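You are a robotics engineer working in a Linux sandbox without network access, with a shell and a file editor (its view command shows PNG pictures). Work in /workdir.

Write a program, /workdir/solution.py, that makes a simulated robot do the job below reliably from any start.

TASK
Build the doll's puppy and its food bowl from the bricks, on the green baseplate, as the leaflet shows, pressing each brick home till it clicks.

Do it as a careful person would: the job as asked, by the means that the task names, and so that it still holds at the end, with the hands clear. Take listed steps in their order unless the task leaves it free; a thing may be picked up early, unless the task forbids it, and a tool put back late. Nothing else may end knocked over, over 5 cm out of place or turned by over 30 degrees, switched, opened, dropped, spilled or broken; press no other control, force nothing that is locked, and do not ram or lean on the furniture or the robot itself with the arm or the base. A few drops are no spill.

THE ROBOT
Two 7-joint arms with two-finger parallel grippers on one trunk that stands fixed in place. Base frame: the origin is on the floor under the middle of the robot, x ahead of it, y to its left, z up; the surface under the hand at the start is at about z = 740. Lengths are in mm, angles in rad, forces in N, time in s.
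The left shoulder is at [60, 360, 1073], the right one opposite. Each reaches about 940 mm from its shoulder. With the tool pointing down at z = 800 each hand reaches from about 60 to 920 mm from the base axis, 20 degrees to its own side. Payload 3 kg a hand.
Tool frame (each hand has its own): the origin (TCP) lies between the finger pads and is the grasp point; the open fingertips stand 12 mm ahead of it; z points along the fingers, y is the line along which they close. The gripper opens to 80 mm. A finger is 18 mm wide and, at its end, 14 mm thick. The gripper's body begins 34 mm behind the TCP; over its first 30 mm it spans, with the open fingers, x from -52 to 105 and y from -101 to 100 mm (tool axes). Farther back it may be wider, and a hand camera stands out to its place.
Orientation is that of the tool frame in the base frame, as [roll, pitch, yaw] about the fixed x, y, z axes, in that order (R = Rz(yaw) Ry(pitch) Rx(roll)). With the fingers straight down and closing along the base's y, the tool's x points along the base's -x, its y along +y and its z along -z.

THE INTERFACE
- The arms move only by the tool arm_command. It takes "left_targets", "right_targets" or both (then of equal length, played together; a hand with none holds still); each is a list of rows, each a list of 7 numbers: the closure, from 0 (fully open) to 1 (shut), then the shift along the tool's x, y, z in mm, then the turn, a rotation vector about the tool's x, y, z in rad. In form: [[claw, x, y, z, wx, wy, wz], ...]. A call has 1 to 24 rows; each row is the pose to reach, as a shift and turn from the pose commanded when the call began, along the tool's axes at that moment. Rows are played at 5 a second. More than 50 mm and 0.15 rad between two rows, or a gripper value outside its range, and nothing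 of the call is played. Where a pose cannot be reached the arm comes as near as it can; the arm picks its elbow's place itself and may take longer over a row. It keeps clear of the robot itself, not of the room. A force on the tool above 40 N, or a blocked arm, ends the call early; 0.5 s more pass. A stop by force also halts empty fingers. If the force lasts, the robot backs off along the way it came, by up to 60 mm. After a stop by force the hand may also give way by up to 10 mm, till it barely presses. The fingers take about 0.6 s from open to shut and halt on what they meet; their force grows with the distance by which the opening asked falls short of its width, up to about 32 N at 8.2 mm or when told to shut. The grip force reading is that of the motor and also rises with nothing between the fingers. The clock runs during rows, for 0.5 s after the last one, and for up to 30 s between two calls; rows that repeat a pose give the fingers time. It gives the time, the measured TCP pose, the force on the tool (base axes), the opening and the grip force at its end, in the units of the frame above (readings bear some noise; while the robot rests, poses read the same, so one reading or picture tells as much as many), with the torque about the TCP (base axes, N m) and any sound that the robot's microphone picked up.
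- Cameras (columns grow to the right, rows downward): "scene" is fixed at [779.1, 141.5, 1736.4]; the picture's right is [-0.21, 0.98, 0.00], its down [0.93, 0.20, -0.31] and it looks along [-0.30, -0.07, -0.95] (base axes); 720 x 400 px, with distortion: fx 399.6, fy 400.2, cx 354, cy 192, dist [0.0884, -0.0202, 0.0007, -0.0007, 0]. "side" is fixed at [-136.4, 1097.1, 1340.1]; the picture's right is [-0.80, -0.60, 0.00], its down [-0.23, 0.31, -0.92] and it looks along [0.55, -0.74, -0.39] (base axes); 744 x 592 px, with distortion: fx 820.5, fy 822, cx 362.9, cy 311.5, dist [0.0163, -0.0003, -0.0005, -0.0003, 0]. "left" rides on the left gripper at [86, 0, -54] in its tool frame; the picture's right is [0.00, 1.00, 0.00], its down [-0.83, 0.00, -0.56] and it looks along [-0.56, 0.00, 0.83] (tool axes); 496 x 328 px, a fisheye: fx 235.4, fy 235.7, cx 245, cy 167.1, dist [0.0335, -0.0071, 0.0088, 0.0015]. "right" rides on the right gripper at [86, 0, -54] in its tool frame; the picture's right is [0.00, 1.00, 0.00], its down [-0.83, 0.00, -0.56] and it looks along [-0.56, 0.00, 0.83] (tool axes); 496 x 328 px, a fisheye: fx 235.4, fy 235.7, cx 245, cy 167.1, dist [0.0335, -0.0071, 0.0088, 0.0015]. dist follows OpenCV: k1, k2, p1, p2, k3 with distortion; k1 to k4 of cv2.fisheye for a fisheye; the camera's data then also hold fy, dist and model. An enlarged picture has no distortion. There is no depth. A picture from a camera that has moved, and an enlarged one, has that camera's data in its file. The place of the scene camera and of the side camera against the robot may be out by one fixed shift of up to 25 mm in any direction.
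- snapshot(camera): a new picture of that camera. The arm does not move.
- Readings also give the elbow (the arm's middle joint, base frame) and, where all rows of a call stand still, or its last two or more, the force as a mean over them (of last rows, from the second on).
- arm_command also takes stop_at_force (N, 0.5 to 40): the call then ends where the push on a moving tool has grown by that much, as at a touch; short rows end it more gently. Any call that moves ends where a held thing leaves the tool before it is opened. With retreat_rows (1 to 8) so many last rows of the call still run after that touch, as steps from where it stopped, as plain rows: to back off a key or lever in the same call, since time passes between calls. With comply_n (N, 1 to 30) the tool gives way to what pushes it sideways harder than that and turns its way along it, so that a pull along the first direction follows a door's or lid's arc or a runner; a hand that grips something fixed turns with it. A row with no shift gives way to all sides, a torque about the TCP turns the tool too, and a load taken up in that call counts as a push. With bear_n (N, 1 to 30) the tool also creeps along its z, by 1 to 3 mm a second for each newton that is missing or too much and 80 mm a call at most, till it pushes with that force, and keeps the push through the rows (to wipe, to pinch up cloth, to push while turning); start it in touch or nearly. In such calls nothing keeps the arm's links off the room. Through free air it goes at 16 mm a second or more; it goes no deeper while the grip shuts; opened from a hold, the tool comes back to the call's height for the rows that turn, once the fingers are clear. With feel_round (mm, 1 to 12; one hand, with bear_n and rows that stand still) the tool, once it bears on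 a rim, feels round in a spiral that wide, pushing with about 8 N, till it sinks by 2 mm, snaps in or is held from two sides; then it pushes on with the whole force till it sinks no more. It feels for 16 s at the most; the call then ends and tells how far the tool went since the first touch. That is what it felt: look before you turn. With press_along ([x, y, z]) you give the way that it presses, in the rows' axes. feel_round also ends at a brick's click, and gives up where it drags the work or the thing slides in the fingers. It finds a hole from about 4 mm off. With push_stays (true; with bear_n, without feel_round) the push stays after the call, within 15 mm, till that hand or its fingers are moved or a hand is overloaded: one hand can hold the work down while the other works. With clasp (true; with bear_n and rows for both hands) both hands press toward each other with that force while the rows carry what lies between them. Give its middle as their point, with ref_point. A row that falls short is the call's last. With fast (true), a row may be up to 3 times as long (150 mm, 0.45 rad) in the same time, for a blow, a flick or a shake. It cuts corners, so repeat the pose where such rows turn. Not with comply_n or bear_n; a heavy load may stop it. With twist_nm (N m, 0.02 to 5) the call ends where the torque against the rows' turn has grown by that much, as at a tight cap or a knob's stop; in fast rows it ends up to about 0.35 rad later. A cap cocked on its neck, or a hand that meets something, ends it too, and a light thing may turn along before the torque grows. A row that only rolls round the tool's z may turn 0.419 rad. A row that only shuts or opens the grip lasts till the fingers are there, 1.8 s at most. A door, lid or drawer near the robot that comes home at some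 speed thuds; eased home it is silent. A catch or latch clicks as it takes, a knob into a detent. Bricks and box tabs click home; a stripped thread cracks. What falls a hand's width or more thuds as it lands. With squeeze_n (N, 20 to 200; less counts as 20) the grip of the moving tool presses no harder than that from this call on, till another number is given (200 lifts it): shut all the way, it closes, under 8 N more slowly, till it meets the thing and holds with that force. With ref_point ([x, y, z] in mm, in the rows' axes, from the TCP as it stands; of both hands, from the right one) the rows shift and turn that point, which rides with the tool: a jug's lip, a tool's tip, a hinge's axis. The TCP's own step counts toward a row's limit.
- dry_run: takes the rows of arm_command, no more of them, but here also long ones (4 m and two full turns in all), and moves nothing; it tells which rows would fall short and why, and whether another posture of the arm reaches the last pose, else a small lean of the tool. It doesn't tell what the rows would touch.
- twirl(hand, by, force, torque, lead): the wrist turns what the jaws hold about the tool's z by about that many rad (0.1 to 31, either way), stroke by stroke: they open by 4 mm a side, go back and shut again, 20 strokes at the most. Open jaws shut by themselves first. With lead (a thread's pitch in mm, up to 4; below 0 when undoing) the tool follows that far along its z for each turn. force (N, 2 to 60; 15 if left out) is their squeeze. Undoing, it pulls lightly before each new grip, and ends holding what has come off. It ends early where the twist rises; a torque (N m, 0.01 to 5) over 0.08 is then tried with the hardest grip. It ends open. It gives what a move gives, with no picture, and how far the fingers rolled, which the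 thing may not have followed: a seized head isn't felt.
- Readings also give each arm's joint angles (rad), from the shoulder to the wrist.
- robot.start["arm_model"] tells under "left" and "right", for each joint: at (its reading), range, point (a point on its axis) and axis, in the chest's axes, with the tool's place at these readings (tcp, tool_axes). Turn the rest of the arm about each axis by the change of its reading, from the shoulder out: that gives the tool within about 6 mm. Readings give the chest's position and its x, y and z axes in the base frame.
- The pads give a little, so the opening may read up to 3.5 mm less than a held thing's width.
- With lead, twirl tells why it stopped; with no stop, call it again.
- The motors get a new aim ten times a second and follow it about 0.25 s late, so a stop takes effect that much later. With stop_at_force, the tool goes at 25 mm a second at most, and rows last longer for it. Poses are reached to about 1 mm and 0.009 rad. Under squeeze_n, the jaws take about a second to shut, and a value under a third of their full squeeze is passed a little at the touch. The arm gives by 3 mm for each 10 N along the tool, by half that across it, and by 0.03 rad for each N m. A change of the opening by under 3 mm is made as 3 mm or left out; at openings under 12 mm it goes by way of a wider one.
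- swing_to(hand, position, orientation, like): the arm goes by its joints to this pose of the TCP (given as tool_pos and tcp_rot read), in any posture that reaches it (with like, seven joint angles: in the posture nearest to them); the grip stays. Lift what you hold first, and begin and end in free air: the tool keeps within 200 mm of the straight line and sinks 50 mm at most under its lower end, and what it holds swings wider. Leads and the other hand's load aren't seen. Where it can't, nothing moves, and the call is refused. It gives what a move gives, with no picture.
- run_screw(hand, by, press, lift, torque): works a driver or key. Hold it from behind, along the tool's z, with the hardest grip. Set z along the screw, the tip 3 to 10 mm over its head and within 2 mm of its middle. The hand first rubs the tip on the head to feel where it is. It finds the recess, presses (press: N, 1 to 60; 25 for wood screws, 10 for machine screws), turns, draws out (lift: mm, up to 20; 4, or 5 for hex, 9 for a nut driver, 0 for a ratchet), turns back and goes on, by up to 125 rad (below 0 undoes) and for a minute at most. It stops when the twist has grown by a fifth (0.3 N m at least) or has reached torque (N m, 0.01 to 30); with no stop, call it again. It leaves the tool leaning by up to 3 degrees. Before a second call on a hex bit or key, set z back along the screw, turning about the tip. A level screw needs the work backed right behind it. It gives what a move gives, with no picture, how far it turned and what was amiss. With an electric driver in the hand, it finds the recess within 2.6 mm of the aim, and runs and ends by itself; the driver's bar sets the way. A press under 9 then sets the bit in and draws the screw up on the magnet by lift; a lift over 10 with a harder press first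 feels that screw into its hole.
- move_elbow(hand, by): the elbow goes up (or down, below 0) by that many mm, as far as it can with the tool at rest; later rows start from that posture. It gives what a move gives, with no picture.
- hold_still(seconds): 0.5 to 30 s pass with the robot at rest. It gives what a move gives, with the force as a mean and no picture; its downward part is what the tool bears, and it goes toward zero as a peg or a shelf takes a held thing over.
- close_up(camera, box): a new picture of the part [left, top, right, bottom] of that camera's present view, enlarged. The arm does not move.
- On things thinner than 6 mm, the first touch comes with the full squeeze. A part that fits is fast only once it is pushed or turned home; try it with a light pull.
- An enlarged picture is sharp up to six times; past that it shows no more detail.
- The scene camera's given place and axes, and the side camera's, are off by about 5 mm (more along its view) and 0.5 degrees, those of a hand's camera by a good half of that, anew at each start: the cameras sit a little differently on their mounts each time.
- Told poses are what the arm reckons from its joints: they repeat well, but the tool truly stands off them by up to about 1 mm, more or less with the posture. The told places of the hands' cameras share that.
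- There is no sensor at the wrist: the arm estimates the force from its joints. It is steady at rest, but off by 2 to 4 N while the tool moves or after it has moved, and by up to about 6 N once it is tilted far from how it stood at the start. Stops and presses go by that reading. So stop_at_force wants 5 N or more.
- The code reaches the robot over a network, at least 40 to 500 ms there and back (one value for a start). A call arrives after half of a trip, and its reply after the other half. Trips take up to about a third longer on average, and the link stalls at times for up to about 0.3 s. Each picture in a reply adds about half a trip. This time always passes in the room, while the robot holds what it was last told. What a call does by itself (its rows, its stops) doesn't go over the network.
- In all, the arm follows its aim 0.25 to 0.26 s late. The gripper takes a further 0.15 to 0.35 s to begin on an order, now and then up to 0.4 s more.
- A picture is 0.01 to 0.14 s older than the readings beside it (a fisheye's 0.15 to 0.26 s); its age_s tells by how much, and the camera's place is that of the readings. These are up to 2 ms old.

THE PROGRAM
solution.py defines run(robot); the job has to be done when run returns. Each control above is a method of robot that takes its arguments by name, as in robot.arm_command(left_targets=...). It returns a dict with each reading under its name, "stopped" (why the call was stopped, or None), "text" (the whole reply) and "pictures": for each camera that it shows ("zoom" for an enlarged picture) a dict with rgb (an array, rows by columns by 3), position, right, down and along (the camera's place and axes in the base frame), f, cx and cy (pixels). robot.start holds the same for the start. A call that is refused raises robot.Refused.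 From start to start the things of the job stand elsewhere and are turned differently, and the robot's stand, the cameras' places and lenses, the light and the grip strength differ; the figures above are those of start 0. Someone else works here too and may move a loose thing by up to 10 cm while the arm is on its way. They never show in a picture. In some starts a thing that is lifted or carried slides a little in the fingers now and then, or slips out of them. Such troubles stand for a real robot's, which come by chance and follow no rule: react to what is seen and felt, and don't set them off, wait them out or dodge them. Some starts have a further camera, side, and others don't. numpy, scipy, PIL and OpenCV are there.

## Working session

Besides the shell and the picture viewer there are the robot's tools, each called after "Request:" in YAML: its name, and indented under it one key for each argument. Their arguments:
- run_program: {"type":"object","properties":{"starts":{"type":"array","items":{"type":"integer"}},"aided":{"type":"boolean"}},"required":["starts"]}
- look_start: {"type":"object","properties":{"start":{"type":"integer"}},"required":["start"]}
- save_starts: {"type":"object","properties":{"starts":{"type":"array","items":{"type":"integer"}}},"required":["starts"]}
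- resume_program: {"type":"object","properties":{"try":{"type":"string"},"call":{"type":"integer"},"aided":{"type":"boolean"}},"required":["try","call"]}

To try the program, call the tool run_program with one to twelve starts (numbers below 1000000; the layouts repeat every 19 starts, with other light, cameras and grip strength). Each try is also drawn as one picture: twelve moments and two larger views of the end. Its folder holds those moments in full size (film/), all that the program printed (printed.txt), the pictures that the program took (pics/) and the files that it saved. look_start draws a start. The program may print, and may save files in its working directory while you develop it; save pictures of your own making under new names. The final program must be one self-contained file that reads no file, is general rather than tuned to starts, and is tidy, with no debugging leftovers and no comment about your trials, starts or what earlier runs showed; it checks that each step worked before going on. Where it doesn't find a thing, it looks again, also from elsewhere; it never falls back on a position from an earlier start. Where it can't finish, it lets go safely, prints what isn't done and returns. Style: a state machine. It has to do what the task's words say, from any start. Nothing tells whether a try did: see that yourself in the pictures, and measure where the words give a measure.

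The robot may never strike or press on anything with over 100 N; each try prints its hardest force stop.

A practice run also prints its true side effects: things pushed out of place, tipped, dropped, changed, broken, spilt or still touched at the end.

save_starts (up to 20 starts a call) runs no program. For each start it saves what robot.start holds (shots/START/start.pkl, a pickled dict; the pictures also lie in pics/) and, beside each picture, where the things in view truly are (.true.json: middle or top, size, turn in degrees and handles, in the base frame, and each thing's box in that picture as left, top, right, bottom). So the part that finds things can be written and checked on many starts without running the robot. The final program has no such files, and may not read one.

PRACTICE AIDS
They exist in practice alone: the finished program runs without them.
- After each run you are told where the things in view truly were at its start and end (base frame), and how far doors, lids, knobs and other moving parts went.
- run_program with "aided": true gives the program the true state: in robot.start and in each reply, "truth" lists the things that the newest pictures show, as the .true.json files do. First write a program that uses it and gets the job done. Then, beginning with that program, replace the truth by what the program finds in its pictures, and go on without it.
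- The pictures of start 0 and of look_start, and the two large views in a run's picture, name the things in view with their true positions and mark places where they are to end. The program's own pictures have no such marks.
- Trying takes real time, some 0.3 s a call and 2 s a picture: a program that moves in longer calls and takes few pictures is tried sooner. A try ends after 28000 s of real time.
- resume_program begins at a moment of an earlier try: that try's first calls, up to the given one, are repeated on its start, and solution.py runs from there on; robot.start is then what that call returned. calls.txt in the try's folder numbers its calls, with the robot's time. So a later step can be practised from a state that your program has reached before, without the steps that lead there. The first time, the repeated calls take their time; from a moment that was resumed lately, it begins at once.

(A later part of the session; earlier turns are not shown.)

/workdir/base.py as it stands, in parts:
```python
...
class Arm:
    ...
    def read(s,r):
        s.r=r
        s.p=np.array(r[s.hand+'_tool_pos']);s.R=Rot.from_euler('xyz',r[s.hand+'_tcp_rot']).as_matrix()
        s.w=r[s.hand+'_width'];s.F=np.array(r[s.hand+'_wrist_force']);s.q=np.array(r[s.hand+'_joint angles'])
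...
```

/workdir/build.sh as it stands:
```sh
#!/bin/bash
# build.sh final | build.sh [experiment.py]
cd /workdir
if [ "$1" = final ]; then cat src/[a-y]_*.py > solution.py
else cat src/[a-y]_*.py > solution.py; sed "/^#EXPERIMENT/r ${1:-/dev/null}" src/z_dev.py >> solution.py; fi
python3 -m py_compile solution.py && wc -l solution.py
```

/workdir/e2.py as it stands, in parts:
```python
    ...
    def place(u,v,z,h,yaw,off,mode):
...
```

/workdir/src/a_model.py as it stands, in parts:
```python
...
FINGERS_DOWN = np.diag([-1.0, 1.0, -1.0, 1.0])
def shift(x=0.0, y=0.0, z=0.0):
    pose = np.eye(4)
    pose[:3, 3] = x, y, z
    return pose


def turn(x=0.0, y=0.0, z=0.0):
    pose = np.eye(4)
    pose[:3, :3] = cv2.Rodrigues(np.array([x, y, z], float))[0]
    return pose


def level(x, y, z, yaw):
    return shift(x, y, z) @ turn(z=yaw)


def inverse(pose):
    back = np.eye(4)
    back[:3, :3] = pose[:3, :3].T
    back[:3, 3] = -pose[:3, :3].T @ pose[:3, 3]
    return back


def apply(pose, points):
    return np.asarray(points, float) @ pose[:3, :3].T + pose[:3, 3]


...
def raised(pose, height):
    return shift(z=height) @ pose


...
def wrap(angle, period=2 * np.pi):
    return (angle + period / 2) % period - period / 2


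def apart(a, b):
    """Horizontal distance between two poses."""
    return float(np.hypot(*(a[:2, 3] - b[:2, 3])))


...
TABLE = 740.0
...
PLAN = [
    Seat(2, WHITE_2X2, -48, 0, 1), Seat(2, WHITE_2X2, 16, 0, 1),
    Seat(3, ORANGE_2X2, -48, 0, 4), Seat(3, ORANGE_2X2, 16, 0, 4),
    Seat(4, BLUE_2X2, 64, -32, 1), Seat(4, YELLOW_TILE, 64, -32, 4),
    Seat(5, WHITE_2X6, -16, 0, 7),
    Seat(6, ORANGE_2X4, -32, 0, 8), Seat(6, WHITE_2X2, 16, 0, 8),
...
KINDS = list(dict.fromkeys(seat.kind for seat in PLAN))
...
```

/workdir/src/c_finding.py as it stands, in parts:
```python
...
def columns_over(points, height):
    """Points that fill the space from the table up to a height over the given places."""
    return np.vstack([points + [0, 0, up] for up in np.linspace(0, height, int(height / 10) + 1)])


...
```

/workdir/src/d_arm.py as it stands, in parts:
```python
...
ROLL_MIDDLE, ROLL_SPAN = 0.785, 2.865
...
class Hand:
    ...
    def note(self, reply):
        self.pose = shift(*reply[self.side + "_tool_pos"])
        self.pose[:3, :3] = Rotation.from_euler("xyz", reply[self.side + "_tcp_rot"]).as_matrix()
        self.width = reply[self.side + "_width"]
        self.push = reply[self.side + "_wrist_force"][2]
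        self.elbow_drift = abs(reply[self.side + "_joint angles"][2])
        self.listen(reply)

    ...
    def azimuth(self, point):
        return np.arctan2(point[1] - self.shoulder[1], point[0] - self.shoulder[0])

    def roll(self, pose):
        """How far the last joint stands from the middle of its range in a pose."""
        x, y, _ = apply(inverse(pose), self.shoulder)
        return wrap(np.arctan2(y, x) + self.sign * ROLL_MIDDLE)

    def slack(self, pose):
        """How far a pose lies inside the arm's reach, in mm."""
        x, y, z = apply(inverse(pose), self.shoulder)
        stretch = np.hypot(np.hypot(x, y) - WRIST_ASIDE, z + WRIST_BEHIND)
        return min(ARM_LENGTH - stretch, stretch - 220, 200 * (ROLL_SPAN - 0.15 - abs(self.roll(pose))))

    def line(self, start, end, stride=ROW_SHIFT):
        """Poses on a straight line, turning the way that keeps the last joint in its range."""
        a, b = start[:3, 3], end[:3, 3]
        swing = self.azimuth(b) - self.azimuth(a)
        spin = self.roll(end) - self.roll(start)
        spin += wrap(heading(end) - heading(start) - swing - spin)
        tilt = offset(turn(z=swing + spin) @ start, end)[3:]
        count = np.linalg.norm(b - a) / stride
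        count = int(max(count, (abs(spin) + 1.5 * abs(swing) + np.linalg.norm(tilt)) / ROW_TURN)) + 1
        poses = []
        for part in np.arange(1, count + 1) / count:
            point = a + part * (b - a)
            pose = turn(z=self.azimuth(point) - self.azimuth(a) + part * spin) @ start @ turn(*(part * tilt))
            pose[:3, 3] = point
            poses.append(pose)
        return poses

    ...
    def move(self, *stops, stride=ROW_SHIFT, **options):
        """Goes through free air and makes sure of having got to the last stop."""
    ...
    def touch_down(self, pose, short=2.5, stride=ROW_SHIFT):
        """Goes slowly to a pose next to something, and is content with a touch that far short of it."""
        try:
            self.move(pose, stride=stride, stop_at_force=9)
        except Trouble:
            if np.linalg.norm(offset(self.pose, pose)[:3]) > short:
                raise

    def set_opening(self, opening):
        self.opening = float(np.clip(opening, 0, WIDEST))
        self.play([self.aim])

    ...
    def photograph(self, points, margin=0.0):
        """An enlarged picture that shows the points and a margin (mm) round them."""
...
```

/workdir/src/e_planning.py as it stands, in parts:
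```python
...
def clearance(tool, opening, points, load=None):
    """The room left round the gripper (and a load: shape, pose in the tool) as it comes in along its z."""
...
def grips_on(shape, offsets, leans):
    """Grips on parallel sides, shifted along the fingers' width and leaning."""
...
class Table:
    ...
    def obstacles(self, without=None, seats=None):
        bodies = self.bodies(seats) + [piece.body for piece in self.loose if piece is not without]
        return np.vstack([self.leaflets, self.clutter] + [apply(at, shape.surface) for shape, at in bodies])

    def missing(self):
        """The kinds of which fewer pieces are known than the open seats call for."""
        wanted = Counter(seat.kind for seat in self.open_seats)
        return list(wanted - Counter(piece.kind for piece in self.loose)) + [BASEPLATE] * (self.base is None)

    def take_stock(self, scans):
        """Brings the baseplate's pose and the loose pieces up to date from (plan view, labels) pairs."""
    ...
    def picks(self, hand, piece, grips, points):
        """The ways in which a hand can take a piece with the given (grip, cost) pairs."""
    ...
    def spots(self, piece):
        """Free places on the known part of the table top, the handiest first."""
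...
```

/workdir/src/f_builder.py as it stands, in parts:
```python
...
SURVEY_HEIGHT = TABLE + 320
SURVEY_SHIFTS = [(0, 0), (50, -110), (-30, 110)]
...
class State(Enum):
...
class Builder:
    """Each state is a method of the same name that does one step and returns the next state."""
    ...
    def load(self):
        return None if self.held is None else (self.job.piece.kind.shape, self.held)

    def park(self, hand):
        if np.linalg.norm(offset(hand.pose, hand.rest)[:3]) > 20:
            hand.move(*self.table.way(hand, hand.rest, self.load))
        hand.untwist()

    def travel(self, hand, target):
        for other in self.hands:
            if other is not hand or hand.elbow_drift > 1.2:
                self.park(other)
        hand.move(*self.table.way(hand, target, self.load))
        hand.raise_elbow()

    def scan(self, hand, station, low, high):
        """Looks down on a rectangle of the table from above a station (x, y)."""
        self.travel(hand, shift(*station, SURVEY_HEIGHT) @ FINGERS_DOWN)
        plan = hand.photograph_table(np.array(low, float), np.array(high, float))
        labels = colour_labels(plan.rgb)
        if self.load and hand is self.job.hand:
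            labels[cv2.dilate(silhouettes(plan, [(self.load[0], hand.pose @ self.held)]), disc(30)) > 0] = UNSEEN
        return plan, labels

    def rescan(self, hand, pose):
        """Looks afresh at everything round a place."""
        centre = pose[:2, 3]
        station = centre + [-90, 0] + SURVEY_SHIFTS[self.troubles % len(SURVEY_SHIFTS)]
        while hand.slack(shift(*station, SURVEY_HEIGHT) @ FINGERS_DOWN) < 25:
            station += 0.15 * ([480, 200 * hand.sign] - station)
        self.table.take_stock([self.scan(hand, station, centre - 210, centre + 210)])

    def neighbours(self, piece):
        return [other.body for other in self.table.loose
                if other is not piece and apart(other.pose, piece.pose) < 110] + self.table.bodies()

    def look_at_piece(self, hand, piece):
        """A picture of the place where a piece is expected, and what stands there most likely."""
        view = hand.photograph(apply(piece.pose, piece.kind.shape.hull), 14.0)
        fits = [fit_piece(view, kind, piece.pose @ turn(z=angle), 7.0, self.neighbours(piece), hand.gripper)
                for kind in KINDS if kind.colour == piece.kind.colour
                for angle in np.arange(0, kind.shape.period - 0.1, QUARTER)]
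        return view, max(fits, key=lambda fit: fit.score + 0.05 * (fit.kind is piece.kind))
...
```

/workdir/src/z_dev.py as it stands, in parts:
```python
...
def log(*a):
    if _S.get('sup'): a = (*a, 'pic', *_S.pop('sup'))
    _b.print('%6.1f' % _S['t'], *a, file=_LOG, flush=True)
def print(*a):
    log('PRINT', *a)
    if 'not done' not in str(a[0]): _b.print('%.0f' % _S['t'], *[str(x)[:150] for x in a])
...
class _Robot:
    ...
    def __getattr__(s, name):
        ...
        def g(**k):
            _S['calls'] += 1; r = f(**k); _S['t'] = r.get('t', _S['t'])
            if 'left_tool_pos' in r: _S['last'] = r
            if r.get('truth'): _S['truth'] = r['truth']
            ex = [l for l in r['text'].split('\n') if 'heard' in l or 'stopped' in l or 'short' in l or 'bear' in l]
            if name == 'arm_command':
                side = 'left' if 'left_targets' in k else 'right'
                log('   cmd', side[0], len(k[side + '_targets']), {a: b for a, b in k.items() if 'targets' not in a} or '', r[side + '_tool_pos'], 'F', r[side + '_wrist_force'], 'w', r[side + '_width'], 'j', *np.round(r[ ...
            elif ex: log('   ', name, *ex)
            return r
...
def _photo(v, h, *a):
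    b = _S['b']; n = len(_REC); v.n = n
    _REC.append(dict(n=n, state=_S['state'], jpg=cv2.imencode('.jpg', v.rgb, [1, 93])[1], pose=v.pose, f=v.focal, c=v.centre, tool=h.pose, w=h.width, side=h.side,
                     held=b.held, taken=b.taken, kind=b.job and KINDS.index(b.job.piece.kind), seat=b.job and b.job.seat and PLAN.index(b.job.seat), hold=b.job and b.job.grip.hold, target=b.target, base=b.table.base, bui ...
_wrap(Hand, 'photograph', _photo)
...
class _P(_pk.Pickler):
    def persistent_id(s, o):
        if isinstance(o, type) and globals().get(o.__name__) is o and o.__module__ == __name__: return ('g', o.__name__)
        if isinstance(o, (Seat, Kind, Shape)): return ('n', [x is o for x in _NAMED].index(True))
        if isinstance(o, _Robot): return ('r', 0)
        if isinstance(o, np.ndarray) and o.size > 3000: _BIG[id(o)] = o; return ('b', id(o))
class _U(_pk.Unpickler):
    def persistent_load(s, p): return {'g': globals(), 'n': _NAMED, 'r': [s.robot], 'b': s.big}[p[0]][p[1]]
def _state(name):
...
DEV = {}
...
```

```bash
cd /workdir
cat > ed.py <<'E'
def sub(path, old, new):
    s=open(path).read(); assert s.count(old)==1, (path, old, s.count(old))
    open(path,'w').write(s.replace(old,new))
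def between(path, a, b, new):
    s=open(path).read(); i=s.index(a); j=s.index(b,i) if b else len(s)
    open(path,'w').write(s[:i]+new+s[j:])
A,V,C,D,P,B,Z=['src/'+n+'.py' for n in 'a_model b_vision c_finding d_arm e_planning f_builder z_dev'.split()]
E
python3 - <<'E'
from ed import *
sub(Z,"        if isinstance(o, _Robot): return ('r', 0)\n","        if isinstance(o, _Robot): return ('r', 0)\n        if isinstance(o, View): return ('r', 1)\n")
sub(Z,"'r': [s.robot]","'r': [s.robot, None]")
sub(Z,"built=[PLAN.index(s) for s in b.table.built], fits=[]","built=[PLAN.index(s) for s in b.table.built], fits=[], loose=[(KINDS.index(p.kind), p.pose) for p in b.table.loose], tag=_S.get('tag')")
sub(D,'''        x, y, _ = apply(inverse(pose), self.shoulder)
        return wrap(np.arctan2(y, x) + self.sign * ROLL_MIDDLE)
''','''        x, y, _ = ((self.shoulder - pose[:3, 3]) * [1, 1, pose[2, 2] ** 4]) @ pose[:3, :3]
        return wrap(np.arctan2(y, x) + self.sign * ROLL_MIDDLE)
''')
sub(B,'''        station = centre + [-90, 0] + SURVEY_SHIFTS[self.troubles % len(SURVEY_SHIFTS)]
        while hand.slack(shift(*station, SURVEY_HEIGHT) @ FINGERS_DOWN) < 25:
            station += 0.15 * ([480, 200 * hand.sign] - station)
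        self.table.take_stock([self.scan(hand, station, centre - 210, centre + 210)])
''','''        station = centre + [-90, 0] + SURVEY_SHIFTS[self.troubles % len(SURVEY_SHIFTS)]
        self.table.take_stock([self.scan(hand, station, centre - 210, centre + 210)])

    def look_round(self, hand, place):
        """Pictures of a place and of what may lie over it, from several sides."""
        points = self.table.obstacles()
        top = points[np.linalg.norm(points[:, :2] - place[:2], axis=1) < 70, 2].max(initial=TABLE)
        views = []
        for angle in (-2.1, -0.7, 0.7, 2.1):
            yaw = hand.azimuth(place) - hand.sign * ROLL_MIDDLE + angle
            tool = level(*place[:2], max(top + 45, TABLE + 110), yaw) @ FINGERS_DOWN @ shift(x=25)
            self.travel(hand, hand.within_reach(tool))
            views.append(hand.photograph(np.array([[*place[:2], TABLE], [*place[:2], top]]), 85.0))
        return views
''')
sub(B,"self.travel(hand, shift(*station, SURVEY_HEIGHT) @ FINGERS_DOWN)","self.travel(hand, hand.within_reach(shift(*station, SURVEY_HEIGHT) @ FINGERS_DOWN))")
sub(D,'''    def line(self, start''','''    def within_reach(self, pose):
        """The pose, drawn toward the arm's easy range as far as need be."""
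        for _ in range(15):
            if self.slack(pose) < 20:
                pose = shift(*0.1 * ([480, 200 * self.sign] - pose[:2, 3])) @ pose
        return pose

    def line(self, start''')
E
cat > x4.py <<'E'
DEV.update(troubles=8)
_choose=Builder.choose; _rng=None
def _c(b):
    global _rng
    T=b.table
    if _rng is None:
        _rng=np.random.default_rng(int(abs(b.robot.start['left_tool_pos'][0])*10)); _S['k']={515:0,528:8,546:4}.get(min((515,528,546),key=lambda x:abs(x-T.base[0,3]))); _S['n']=0
    if len(T.built)<_S['k']: return _choose(b)
    if _S['n']>=9: return State.FINISH
    _S['n']+=1; n=_S['n']
    for i in _rng.permutation(len(T.loose)):
        p=T.loose[i]; lean=(-32,) if n%3==1 else (0,)
        jobs=[j for h in b.hands for j in T.picks(h,p,[(g,0) for g in grips_on(p.kind.shape,(0,),lean)],T.obstacles(p))]
        if jobs and p.score>.45 and p.kind not in _S.setdefault('used',[]): break
    _S['used'].append(p.kind); b.job=min(jobs,key=lambda j:j.cost); return State.REACH
def _drop(b):
    T=b.table;job=b.job;h=job.hand;n=_S['n']
    if len(T.built)<_S['k'] or n==0: return _sd(b)
    pts=T.obstacles()
    if n%3==1 or n==2:
        for x,y in T.spots(job.piece):
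            up=level(x,y,TABLE+150,h.azimuth([x,y])+np.pi)@FINGERS_DOWN; tool=raised(up@turn(y=np.radians(80)),-92)
            if h.slack(up)>20 and clearance(tool,60,pts)>5: break
        b.travel(h,up); j0=_S['last'][h.side+'_joint angles']; h.move(raised(tool,45)); h.touch_down(tool); log('   joints',j0,_S['last'][h.side+'_joint angles'])
        h.set_opening(job.opening); h.move(raised(tool,45),up); log('   joints',_S['last'][h.side+'_joint angles'])
    else:
        if n%3==0: x,y,_=apply(T.base,[_rng.uniform(-80,80),_rng.uniform(-50,50),0])
        else:
            o=min(T.loose,key=lambda q:apart(q.pose,T.base)+_rng.uniform(0,150)); x,y=o.pose[:2,3]+_rng.uniform(-18,18,2)
        top=pts[np.linalg.norm(pts[:,:2]-[x,y],axis=1)<110,2].max()
        b.travel(h,h.within_reach(level(x,y,top+45,h.azimuth([x,y])+_rng.uniform(-1,1))@FINGERS_DOWN)); x,y=h.pose[:2,3]; h.set_opening(job.opening)
    b.held=None; place=np.array([x,y,TABLE]); _S['tag']=(n,KINDS.index(job.piece.kind),place)
    b.rescan(h,shift(*place)); b.look_round(h,place); _S['tag']=None
    b.park(h); T.clutter=np.vstack([T.clutter,columns_over(np.array([place+[a,c,0] for a in(-25,0,25) for c in(-25,0,25)]),30)]) if n%3==1 or n==2 else T.clutter
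    _b.print(n,job.piece.kind.name,place[:2].round(),[k.name for k in T.missing()].count(job.piece.kind.name))
    return State.CHOOSE
_sd=Builder.set_down; Builder.set_down=_drop; Builder.choose=_c
E
./build.sh x4.py
```

```text
1838 solution.py
```

Request:
run_program:
  starts: [0,17,14]
  aided: true

```text
start 0: the program ran to its end; ended at 146 s after 95 calls; force stops 0; side effects: none; picture: runs/023_start0/film.png
truly, at the start (base frame, mm): green base plate middle [515.0, -1.0, 745.0], turned -92.0 degrees; white two-by-two brick middle [478.0, -201.0, 752.0], turned -103.0 degrees; white two-by-two brick middle [554.0, 225.0, 752.0], turned -82.0 degrees; orange two-by-two brick middle [575.0, 158.0, 752.0], turned 146.0 degrees; orange two-by-two brick middle [628.0, -25.0, 752.0], turned 45.0 degrees; blue two-by-two brick middle [697.0, 10.0, 752.0], turned 172.0 degrees; yellow two-by-two building tile middle [678.0, -105.0, 743.0], turned 102.0 degrees; white two-by-six building plate middle [660.0, 362.0, 745.0], turned -41.0 degrees; orange two-by-four brick middle [568.0, -157.0, 752.0], turned 1.0 degrees; white two-by-two brick middle [426.0, -96.0, 752.0], turned -166.0 degrees; brown two-by-two building tile middle [531.0, 363.0, 743.0], turned 177.0 degrees; orange two-by-two sloped brick middle [515.0, 283.0, 752.0], turned -138.0 degrees; red two-by-two building plate middle [400.0, 18.0, 745.0], turned -73.0 degrees; white two-by-three brick middle [708.0, 95.0, 752.0], turned -91.0 degrees; orange two-by-four building plate middle [453.0, 204.0, 745.0], turned -159.0 degrees; black one-by-two building tile middle [712.0, 473.0, 743.0], turned 57.0 degrees
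truly, at the end (base frame, mm): green base plate middle [515.0, -1.0, 745.0], turned -92.0 degrees; white two-by-two brick middle [478.0, -201.0, 752.0], turned -103.0 degrees; white two-by-two brick middle [554.0, 225.0, 752.0], turned -82.0 degrees; orange two-by-two brick middle [575.0, 158.0, 752.0], turned 146.0 degrees; orange two-by-two brick middle [635.0, 65.0, 752.0], turned 38.0 degrees; blue two-by-two brick middle [697.0, 10.0, 752.0], turned 172.0 degrees; yellow two-by-two building tile middle [678.0, -105.0, 743.0], turned 102.0 degrees; white two-by-six building plate middle [660.0, 362.0, 745.0], turned -41.0 degrees; orange two-by-four brick middle [568.0, -157.0, 752.0], turned 1.0 degrees; white two-by-two brick middle [426.0, -96.0, 752.0], turned -166.0 degrees; brown two-by-two building tile middle [531.0, 363.0, 743.0], turned 177.0 degrees; orange two-by-two sloped brick middle [515.0, 283.0, 752.0], turned -138.0 degrees; red two-by-two building plate middle [400.0, 18.0, 745.0], turned -73.0 degrees; white two-by-three brick middle [708.0, 95.0, 752.0], turned -91.0 degrees; orange two-by-four building plate middle [453.0, 204.0, 745.0], turned -159.0 degrees; black one-by-two building tile middle [712.0, 473.0, 743.0], turned 57.0 degrees
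41 reach: the orange 2x2 brick is not where it was
78 set_down: the left hand fell short
90 recover: it found no way there; nothing moved
93 recover: it found no way there; nothing moved
96 recover: it found no way there; nothing moved
98 recover: it found no way there; nothing moved
101 recover: it found no way there; nothing moved
103 recover: it found no way there; nothing moved
106 recover: it found no way there; nothing moved
built 0 troubles 9 real 185

start 17: the program ran to its end; ended at 210 s after 165 calls; force stops 0; side effects: none; picture: runs/023_start17/film.png
truly, at the start (base frame, mm): green base plate middle [528.0, -7.0, 745.0], turned 7.0 degrees; white two-by-two brick middle [391.0, -21.0, 752.0], turned 132.0 degrees; white two-by-two brick middle [477.0, 337.0, 752.0], turned -63.0 degrees; orange two-by-two brick middle [635.0, 329.0, 752.0], turned -108.0 degrees; orange two-by-two brick middle [411.0, -151.0, 752.0], turned 28.0 degrees; blue two-by-two brick middle [616.0, 251.0, 752.0], turned -134.0 degrees; yellow two-by-two building tile middle [676.0, -297.0, 743.0], turned -92.0 degrees; white two-by-six building plate middle [655.0, 153.0, 745.0], turned -50.0 degrees; orange two-by-four brick middle [564.0, -169.0, 752.0], turned -127.0 degrees; white two-by-two brick middle [671.0, 46.0, 752.0], turned -159.0 degrees; brown two-by-two building tile middle [522.0, 198.0, 743.0], turned 125.0 degrees; orange two-by-two sloped brick middle [459.0, 277.0, 752.0], turned -171.0 degrees; red two-by-two building plate middle [649.0, -172.0, 745.0], turned 34.0 degrees; white two-by-three brick middle [721.0, 433.0, 752.0], turned 11.0 degrees; orange two-by-four building plate middle [517.0, 94.0, 745.0], turned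 -173.0 degrees; black one-by-two building tile middle [529.0, 282.0, 743.0], turned -127.0 degrees
truly, at the end (base frame, mm): green base plate middle [529.0, -8.0, 745.0], turned 7.0 degrees; white two-by-two brick middle [577.0, -1.0, 758.0], turned -173.0 degrees; white two-by-two brick middle [510.0, -10.0, 762.0], turned 7.0 degrees; orange two-by-two brick middle [635.0, 329.0, 752.0], turned -108.0 degrees; orange two-by-two brick middle [411.0, -151.0, 752.0], turned 28.0 degrees; blue two-by-two brick middle [616.0, 251.0, 752.0], turned -134.0 degrees; yellow two-by-two building tile middle [676.0, -297.0, 743.0], turned -92.0 degrees; white two-by-six building plate middle [655.0, 153.0, 745.0], turned -50.0 degrees; orange two-by-four brick middle [564.0, -169.0, 752.0], turned -127.0 degrees; white two-by-two brick middle [671.0, 46.0, 752.0], turned -159.0 degrees; brown two-by-two building tile middle [522.0, 198.0, 743.0], turned 125.0 degrees; orange two-by-two sloped brick middle [459.0, 277.0, 752.0], turned -171.0 degrees; red two-by-two building plate middle [649.0, -172.0, 745.0], turned 34.0 degrees; white two-by-three brick middle [721.0, 433.0, 752.0], turned 11.0 degrees; orange two-by-four building plate middle [517.0, 94.0, 745.0], turned -173.0 degrees; black one-by-two building tile middle [529.0, 282.0, 743.0], turned -127.0 degrees
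104 approach: the baseplate is not where it was
116 approach: the baseplate is not where it was
127 approach: the baseplate is not where it was
138 approach: the baseplate is not where it was
150 approach: the baseplate is not where it was
161 approach: the baseplate is not where it was
172 approach: the baseplate is not where it was
184 approach: the baseplate is not where it was
195 approach: the baseplate is not where it was
built 1 troubles 9 real 304

start 14: the program ran to its end; ended at 194 s after 174 calls; force stops 0; side effects: puppy is still touched; picture: runs/023_start14/film.png
truly, at the start (base frame, mm): green base plate middle [546.0, 91.0, 745.0], turned -93.0 degrees; white two-by-two brick middle [474.0, -192.0, 752.0], turned -168.0 degrees; white two-by-two brick middle [451.0, 446.0, 752.0], turned -169.0 degrees; orange two-by-two brick middle [523.0, 492.0, 752.0], turned -134.0 degrees; orange two-by-two brick middle [537.0, -249.0, 752.0], turned -94.0 degrees; blue two-by-two brick middle [492.0, 298.0, 752.0], turned -126.0 degrees; yellow two-by-two building tile middle [449.0, -73.0, 743.0], turned -70.0 degrees; white two-by-six building plate middle [699.0, 335.0, 745.0], turned -163.0 degrees; orange two-by-four brick middle [388.0, -22.0, 752.0], turned -80.0 degrees; white two-by-two brick middle [429.0, -278.0, 752.0], turned -111.0 degrees; brown two-by-two building tile middle [654.0, 410.0, 743.0], turned 172.0 degrees; orange two-by-two sloped brick middle [599.0, 414.0, 752.0], turned 122.0 degrees; red two-by-two building plate middle [645.0, 139.0, 745.0], turned 38.0 degrees; white two-by-three brick middle [589.0, 309.0, 752.0], turned 164.0 degrees; orange two-by-four building plate middle [537.0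, -98.0, 745.0], turned -4.0 degrees; black one-by-two building tile middle [443.0, 80.0, 743.0], turned 98.0 degrees
truly, at the end (base frame, mm): green base plate middle [545.0, 91.0, 745.0], turned -92.0 degrees; white two-by-two brick middle [546.0, 107.0, 758.0], turned -92.0 degrees; white two-by-two brick middle [498.0, 465.0, 868.0], turned 13.0 degrees; orange two-by-two brick middle [523.0, 492.0, 752.0], turned -134.0 degrees; orange two-by-two brick middle [546.0, 107.0, 777.0], turned -2.0 degrees; blue two-by-two brick middle [492.0, 298.0, 752.0], turned -126.0 degrees; yellow two-by-two building tile middle [449.0, -73.0, 743.0], turned -70.0 degrees; white two-by-six building plate middle [699.0, 335.0, 745.0], turned -163.0 degrees; orange two-by-four brick middle [388.0, -22.0, 752.0], turned -80.0 degrees; white two-by-two brick middle [543.0, 43.0, 758.0], turned -92.0 degrees; brown two-by-two building tile middle [654.0, 410.0, 743.0], turned 172.0 degrees; orange two-by-two sloped brick middle [599.0, 414.0, 752.0], turned 122.0 degrees; red two-by-two building plate middle [645.0, 139.0, 745.0], turned 38.0 degrees; white two-by-three brick middle [589.0, 309.0, 752.0], turned 164.0 degrees; orange two-by-four building plate middle [537.0, -98.0, 745.0], turned -4.0 degrees; black one-by-two building tile middle [443.0, 80.0, 743.0], turned 98.0 degrees
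192 set_down: the left hand fell short
Traceback (most recent call last):
  File "solution.py", line 1832, in run
    else: Builder(_Robot(robot)).run()
          ~~~~~~~~~~~~~~~~~~~~~~~~~~^^
  File "solution.py", line 1294, in run
    state = getattr(self, state.name.lower())()
  File "solution.py", line 1783, in g
    return f(b)
  File "solution.py", line 1666, in recover
    holding = self.held is not None and hand.width > job.grip.width - 9 and not self.all_fast
                                                                                ^^^^^^^^^^^^^
  File "solution.py", line 1313, in all_fast
    return self.clicked and (self.job.seat.overhanging or self.joints > len(self.table.built))
                             ^^^^^^^^^^^^^^^^^^^^^^^^^
AttributeError: 'NoneType' object has no attribute 'overhanging'

built 4 troubles 1 real 275
```

```bash
cd /workdir; for s in 0 14; do grep -v "SUNK\|sight" runs/023_start$s/log.txt | grep -B9 -A6 "fell short" | cut -c1-170; echo; done; grep -v "SUNK\|sight" runs/023_start17/log.txt | grep -B6 -A8 -m1 "baseplate is not" | cut -c1-170; grep -n "joints\|swing" -m3 x3.py | cut -c1-80; python3 -c "
import pickle;S=pickle.load(open('shots/0/start.pkl','rb'));print([j['range'] for j in S['arm_model']['left']['joints']] if 'joints' in S['arm_model']['left'] else S['arm_model']['left'])"
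```

```text
  59.5 GRASP (real 81 call 52)
  61.4    cmd l 2 {'stop_at_force': 9} [472.1, 475.8, 758.0] F [-1.1, 2.5, 0.6] w 31.0 j -0.2 0.4 -0.1
  63.0    cmd l 1  [472.1, 475.8, 758.1] F [-1.0, 2.5, 0.6] w 14.9 j -0.2 0.4 -0.1 pic 34:0.77
  63.0    TAKEN [ 0.75  0.   -1.35  0.   -0.03  0.  ] z 0.95
  63.0 SET_DOWN (real 86 call 55)
  68.8    cmd l 24  [583.5, 468.0, 868.1] F [-1.9, 1.7, -1.1] w 14.9 j -0.5 0.3 0.3
  71.1    cmd l 8  [621.1, 464.8, 890.0] F [-0.9, 1.8, 0.4] w 14.9 j -0.7 0.4 0.5
  76.0    cmd l 12  [620.1, 465.6, 855.4] F [-0.6, 3.6, -0.3] w 14.9 j -1.6 1.2 1.2 left hand out of reach, approached as far as the arm can: row 9 (row 9: joint 5 at its
  78.2    cmd l 4 {'stop_at_force': 10} [619.8, 465.1, 855.0] F [-0.5, 1.6, -0.2] w 14.9 j -1.7 1.4 1.2 left hand out of reach, approached as far as the arm can: row 1 (r
  78.2 PRINT set_down: the left hand fell short
  78.2 RECOVER (real 105 call 61)
  81.8    cmd l 2  [619.9, 464.5, 890.3] F [-0.2, 3.6, -0.6] w 14.9 j -1.7 1.3 1.3
  87.3    cmd l 24  [451.7, 489.0, 975.1] F [0.4, 1.7, -0.1] w 14.9 j -1.8 1.4 1.9
  90.2    cmd l 11  [380.8, 499.5, 1059.8] F [-2.2, 0.5, -0.7] w 14.9 j -2.2 1.4 2.1
  90.2 PRINT recover: it found no way there; nothing moved
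  90.2 RECOVER (real 124 call 67)

 175.2    cmd l 2 {'stop_at_force': 9} [451.8, 446.2, 761.9] F [1.5, 0.9, -1.2] w 47.0 j -2.6 -0.5 2.5
 176.8    cmd l 1  [451.9, 446.2, 761.9] F [1.0, 1.2, -1.2] w 30.8 j -2.6 -0.5 2.5 pic 68:0.72
 176.8    TAKEN [-0.21  0.   -0.21 -0.   -1.11 -0.  ] z 0.53
 176.8 SET_DOWN (real 253 call 166)
 181.2    cmd l 13  [378.8, 501.2, 1059.7] F [0.4, 0.1, -1.1] w 30.8 j -1.3 -0.9 0.8
 188.8    cmd l 24  [488.5, 461.6, 889.2] F [-1.2, -0.5, 0.1] w 30.8 j 0.1 0.0 -0.3
 189.6    cmd l 1  [488.5, 461.6, 889.3] F [-0.8, -0.3, -0.3] w 30.8 j 0.1 0.0 -0.3
 191.5    cmd l 12  [489.5, 462.2, 869.6] F [1.1, -1.1, -0.5] w 30.8 j -0.2 0.2 -0.0 left hand out of reach, approached as far as the arm can: row 6 (row 6: joint 6 at it
 192.2    cmd l 7 {'stop_at_force': 10} [489.5, 462.4, 870.5] F [1.4, -0.9, -0.7] w 30.8 j -0.2 0.2 -0.0 left hand out of reach, approached as far as the arm can: row 1 (
 192.2 PRINT set_down: the left hand fell short
 192.2 RECOVER (real 271 call 172)
 194.3 Traceback (most recent call last):
  File "solution.py", line 1832, in run
    else: Builder(_Robot(robot)).run()
          ~~~~~~~~~~~~~~~~~~~~~~~~~~^^
  File "solution.py", line 1294, in run

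  94.4    cmd l 2 {'stop_at_force': 9} [477.3, 337.3, 758.3] F [1.6, -1.3, -0.2] w 47.0 j 0.1 0.4 -0.0
  96.5    cmd l 1  [477.3, 337.3, 758.4] F [1.6, -1.4, -0.2] w 30.7 j 0.1 0.4 -0.0 pic 39:0.69
  96.5    TAKEN [ 0.15  0.   -0.84  0.   -4.03  0.  ] z 0.74
  96.5 APPROACH (real 127 call 77)
 102.0    cmd l 24  [507.5, 37.7, 802.6] F [1.2, 1.3, -1.7] w 30.7 j 0.8 0.5 -0.2
 104.0    cmd l 6  [512.5, -10.3, 801.5] F [0.4, -0.5, -0.1] w 30.7 j 0.9 0.6 -0.2
 104.0 PRINT approach: the baseplate is not where it was pic 40:0.73 40:0.73 40:0.78 40:0.58 40:0.33 40:0.33
 104.0 RECOVER (real 138 call 80)
 108.0    cmd l 2  [512.8, -10.2, 836.8] F [1.1, 0.3, -1.6] w 30.7 j 0.9 0.5 -0.3
 110.3    cmd l 8  [472.9, -120.8, 1059.8] F [0.9, 0.2, -1.0] w 30.7 j 1.1 0.3 -0.2
 110.3    stock [527.1 -6.6 740.0 | -172.4] missing ['white 2x2 brick'] 18
 110.3 APPROACH (real 150 call 88)
 115.5    cmd l 10  [510.8, -8.6, 801.5] F [1.4, -0.6, 0.1] w 30.7 j 0.9 0.6 -0.2
 115.5 PRINT approach: the baseplate is not where it was pic 45:0.72 45:0.72 45:0.76 45:0.58 45:0.34 45:0.32
 115.5 RECOVER (real 157 call 90)
25:        r=b.robot.swing_to(hand=h.side,position=[float(x) for x in h.rest[:3,
26:        h.note(r);h.aim=h.pose;_b.print('swing',j,J(),_S['t']-t,h.pose[:3,3],
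{'at': [0.20263, -0.34592, 0.14486, 2.40018, 0.0555, 1.08455, 0.31364], 'range': [[-2.86234, 2.86234], [-1.72788, 1.72788], [-2.86234, 2.86234], [0.10472, 3.03687], [-2.86234, 2.86234], [-0.57596, 3.12414], [-3.64774, 2.07694]], 'point': [[60.0, 360.0, 0.0], [60.0, 360.0, 0.0], [-45.0, 381.6, 297.3], [27.9, 354.4, 325.0], [386.1, 233.7, 218.4], [386.1, 233.7, 218.4], [469.8, 206.6, 111.4]], 'axis': [[0.0, 0.0, -1.0], [0.2012, 0.9795, 0.0], [0.3322, -0.0682, -0.9407], [0.3321, 0.942, 0.0489], [-0.8412, 0.2723, 0.4672], [0.3079, 0.9514, -0.0001], [-0.0001, 0.0002, 1.0]], 'slides': [False, False, False, False, False, False, False], 'tcp': [469.8, 206.5, 11.4], 'tool_axes': [[-1.0, -0.0005, -0.0001], [-0.0005, 1.0, -0.0002], [0.0001, -0.0002, -1.0]]}
```

```bash
cd /workdir && ls && wc -l src/*.py && cat build.sh
```

```text
__pycache__
b1.py
b2.py
b3.py
base.py
build.sh
d1.py
d10.py
d11.py
d12.py
d13.py
d14.py
d15.py
d2.py
d3.py
d4.py
d5.py
d6.py
d7.py
d8.py
d9.py
dv.py
e1.py
e2.py
e3.py
e4.py
e5.py
ed.py
ev.py
l1.py
l2.py
mkres.py
mont.py
pics
raw.py
runs
shots
show.py
solution.py
src
src_018
src_019
st1.py
st2.py
start0
v
x0.py
x1.py
x2.py
x3.py
x4.py
  274 src/a_model.py
  202 src/b_vision.py
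  259 src/c_finding.py
  211 src/d_arm.py
  302 src/e_planning.py
  451 src/f_builder.py
  102 src/z_dev.py
 1801 total
#!/bin/bash
# build.sh final | build.sh [experiment.py]
cd /workdir
if [ "$1" = final ]; then cat src/[a-y]_*.py > solution.py
else cat src/[a-y]_*.py > solution.py; sed "/^#EXPERIMENT/r ${1:-/dev/null}" src/z_dev.py >> solution.py; fi
python3 -m py_compile solution.py && wc -l solution.py
```

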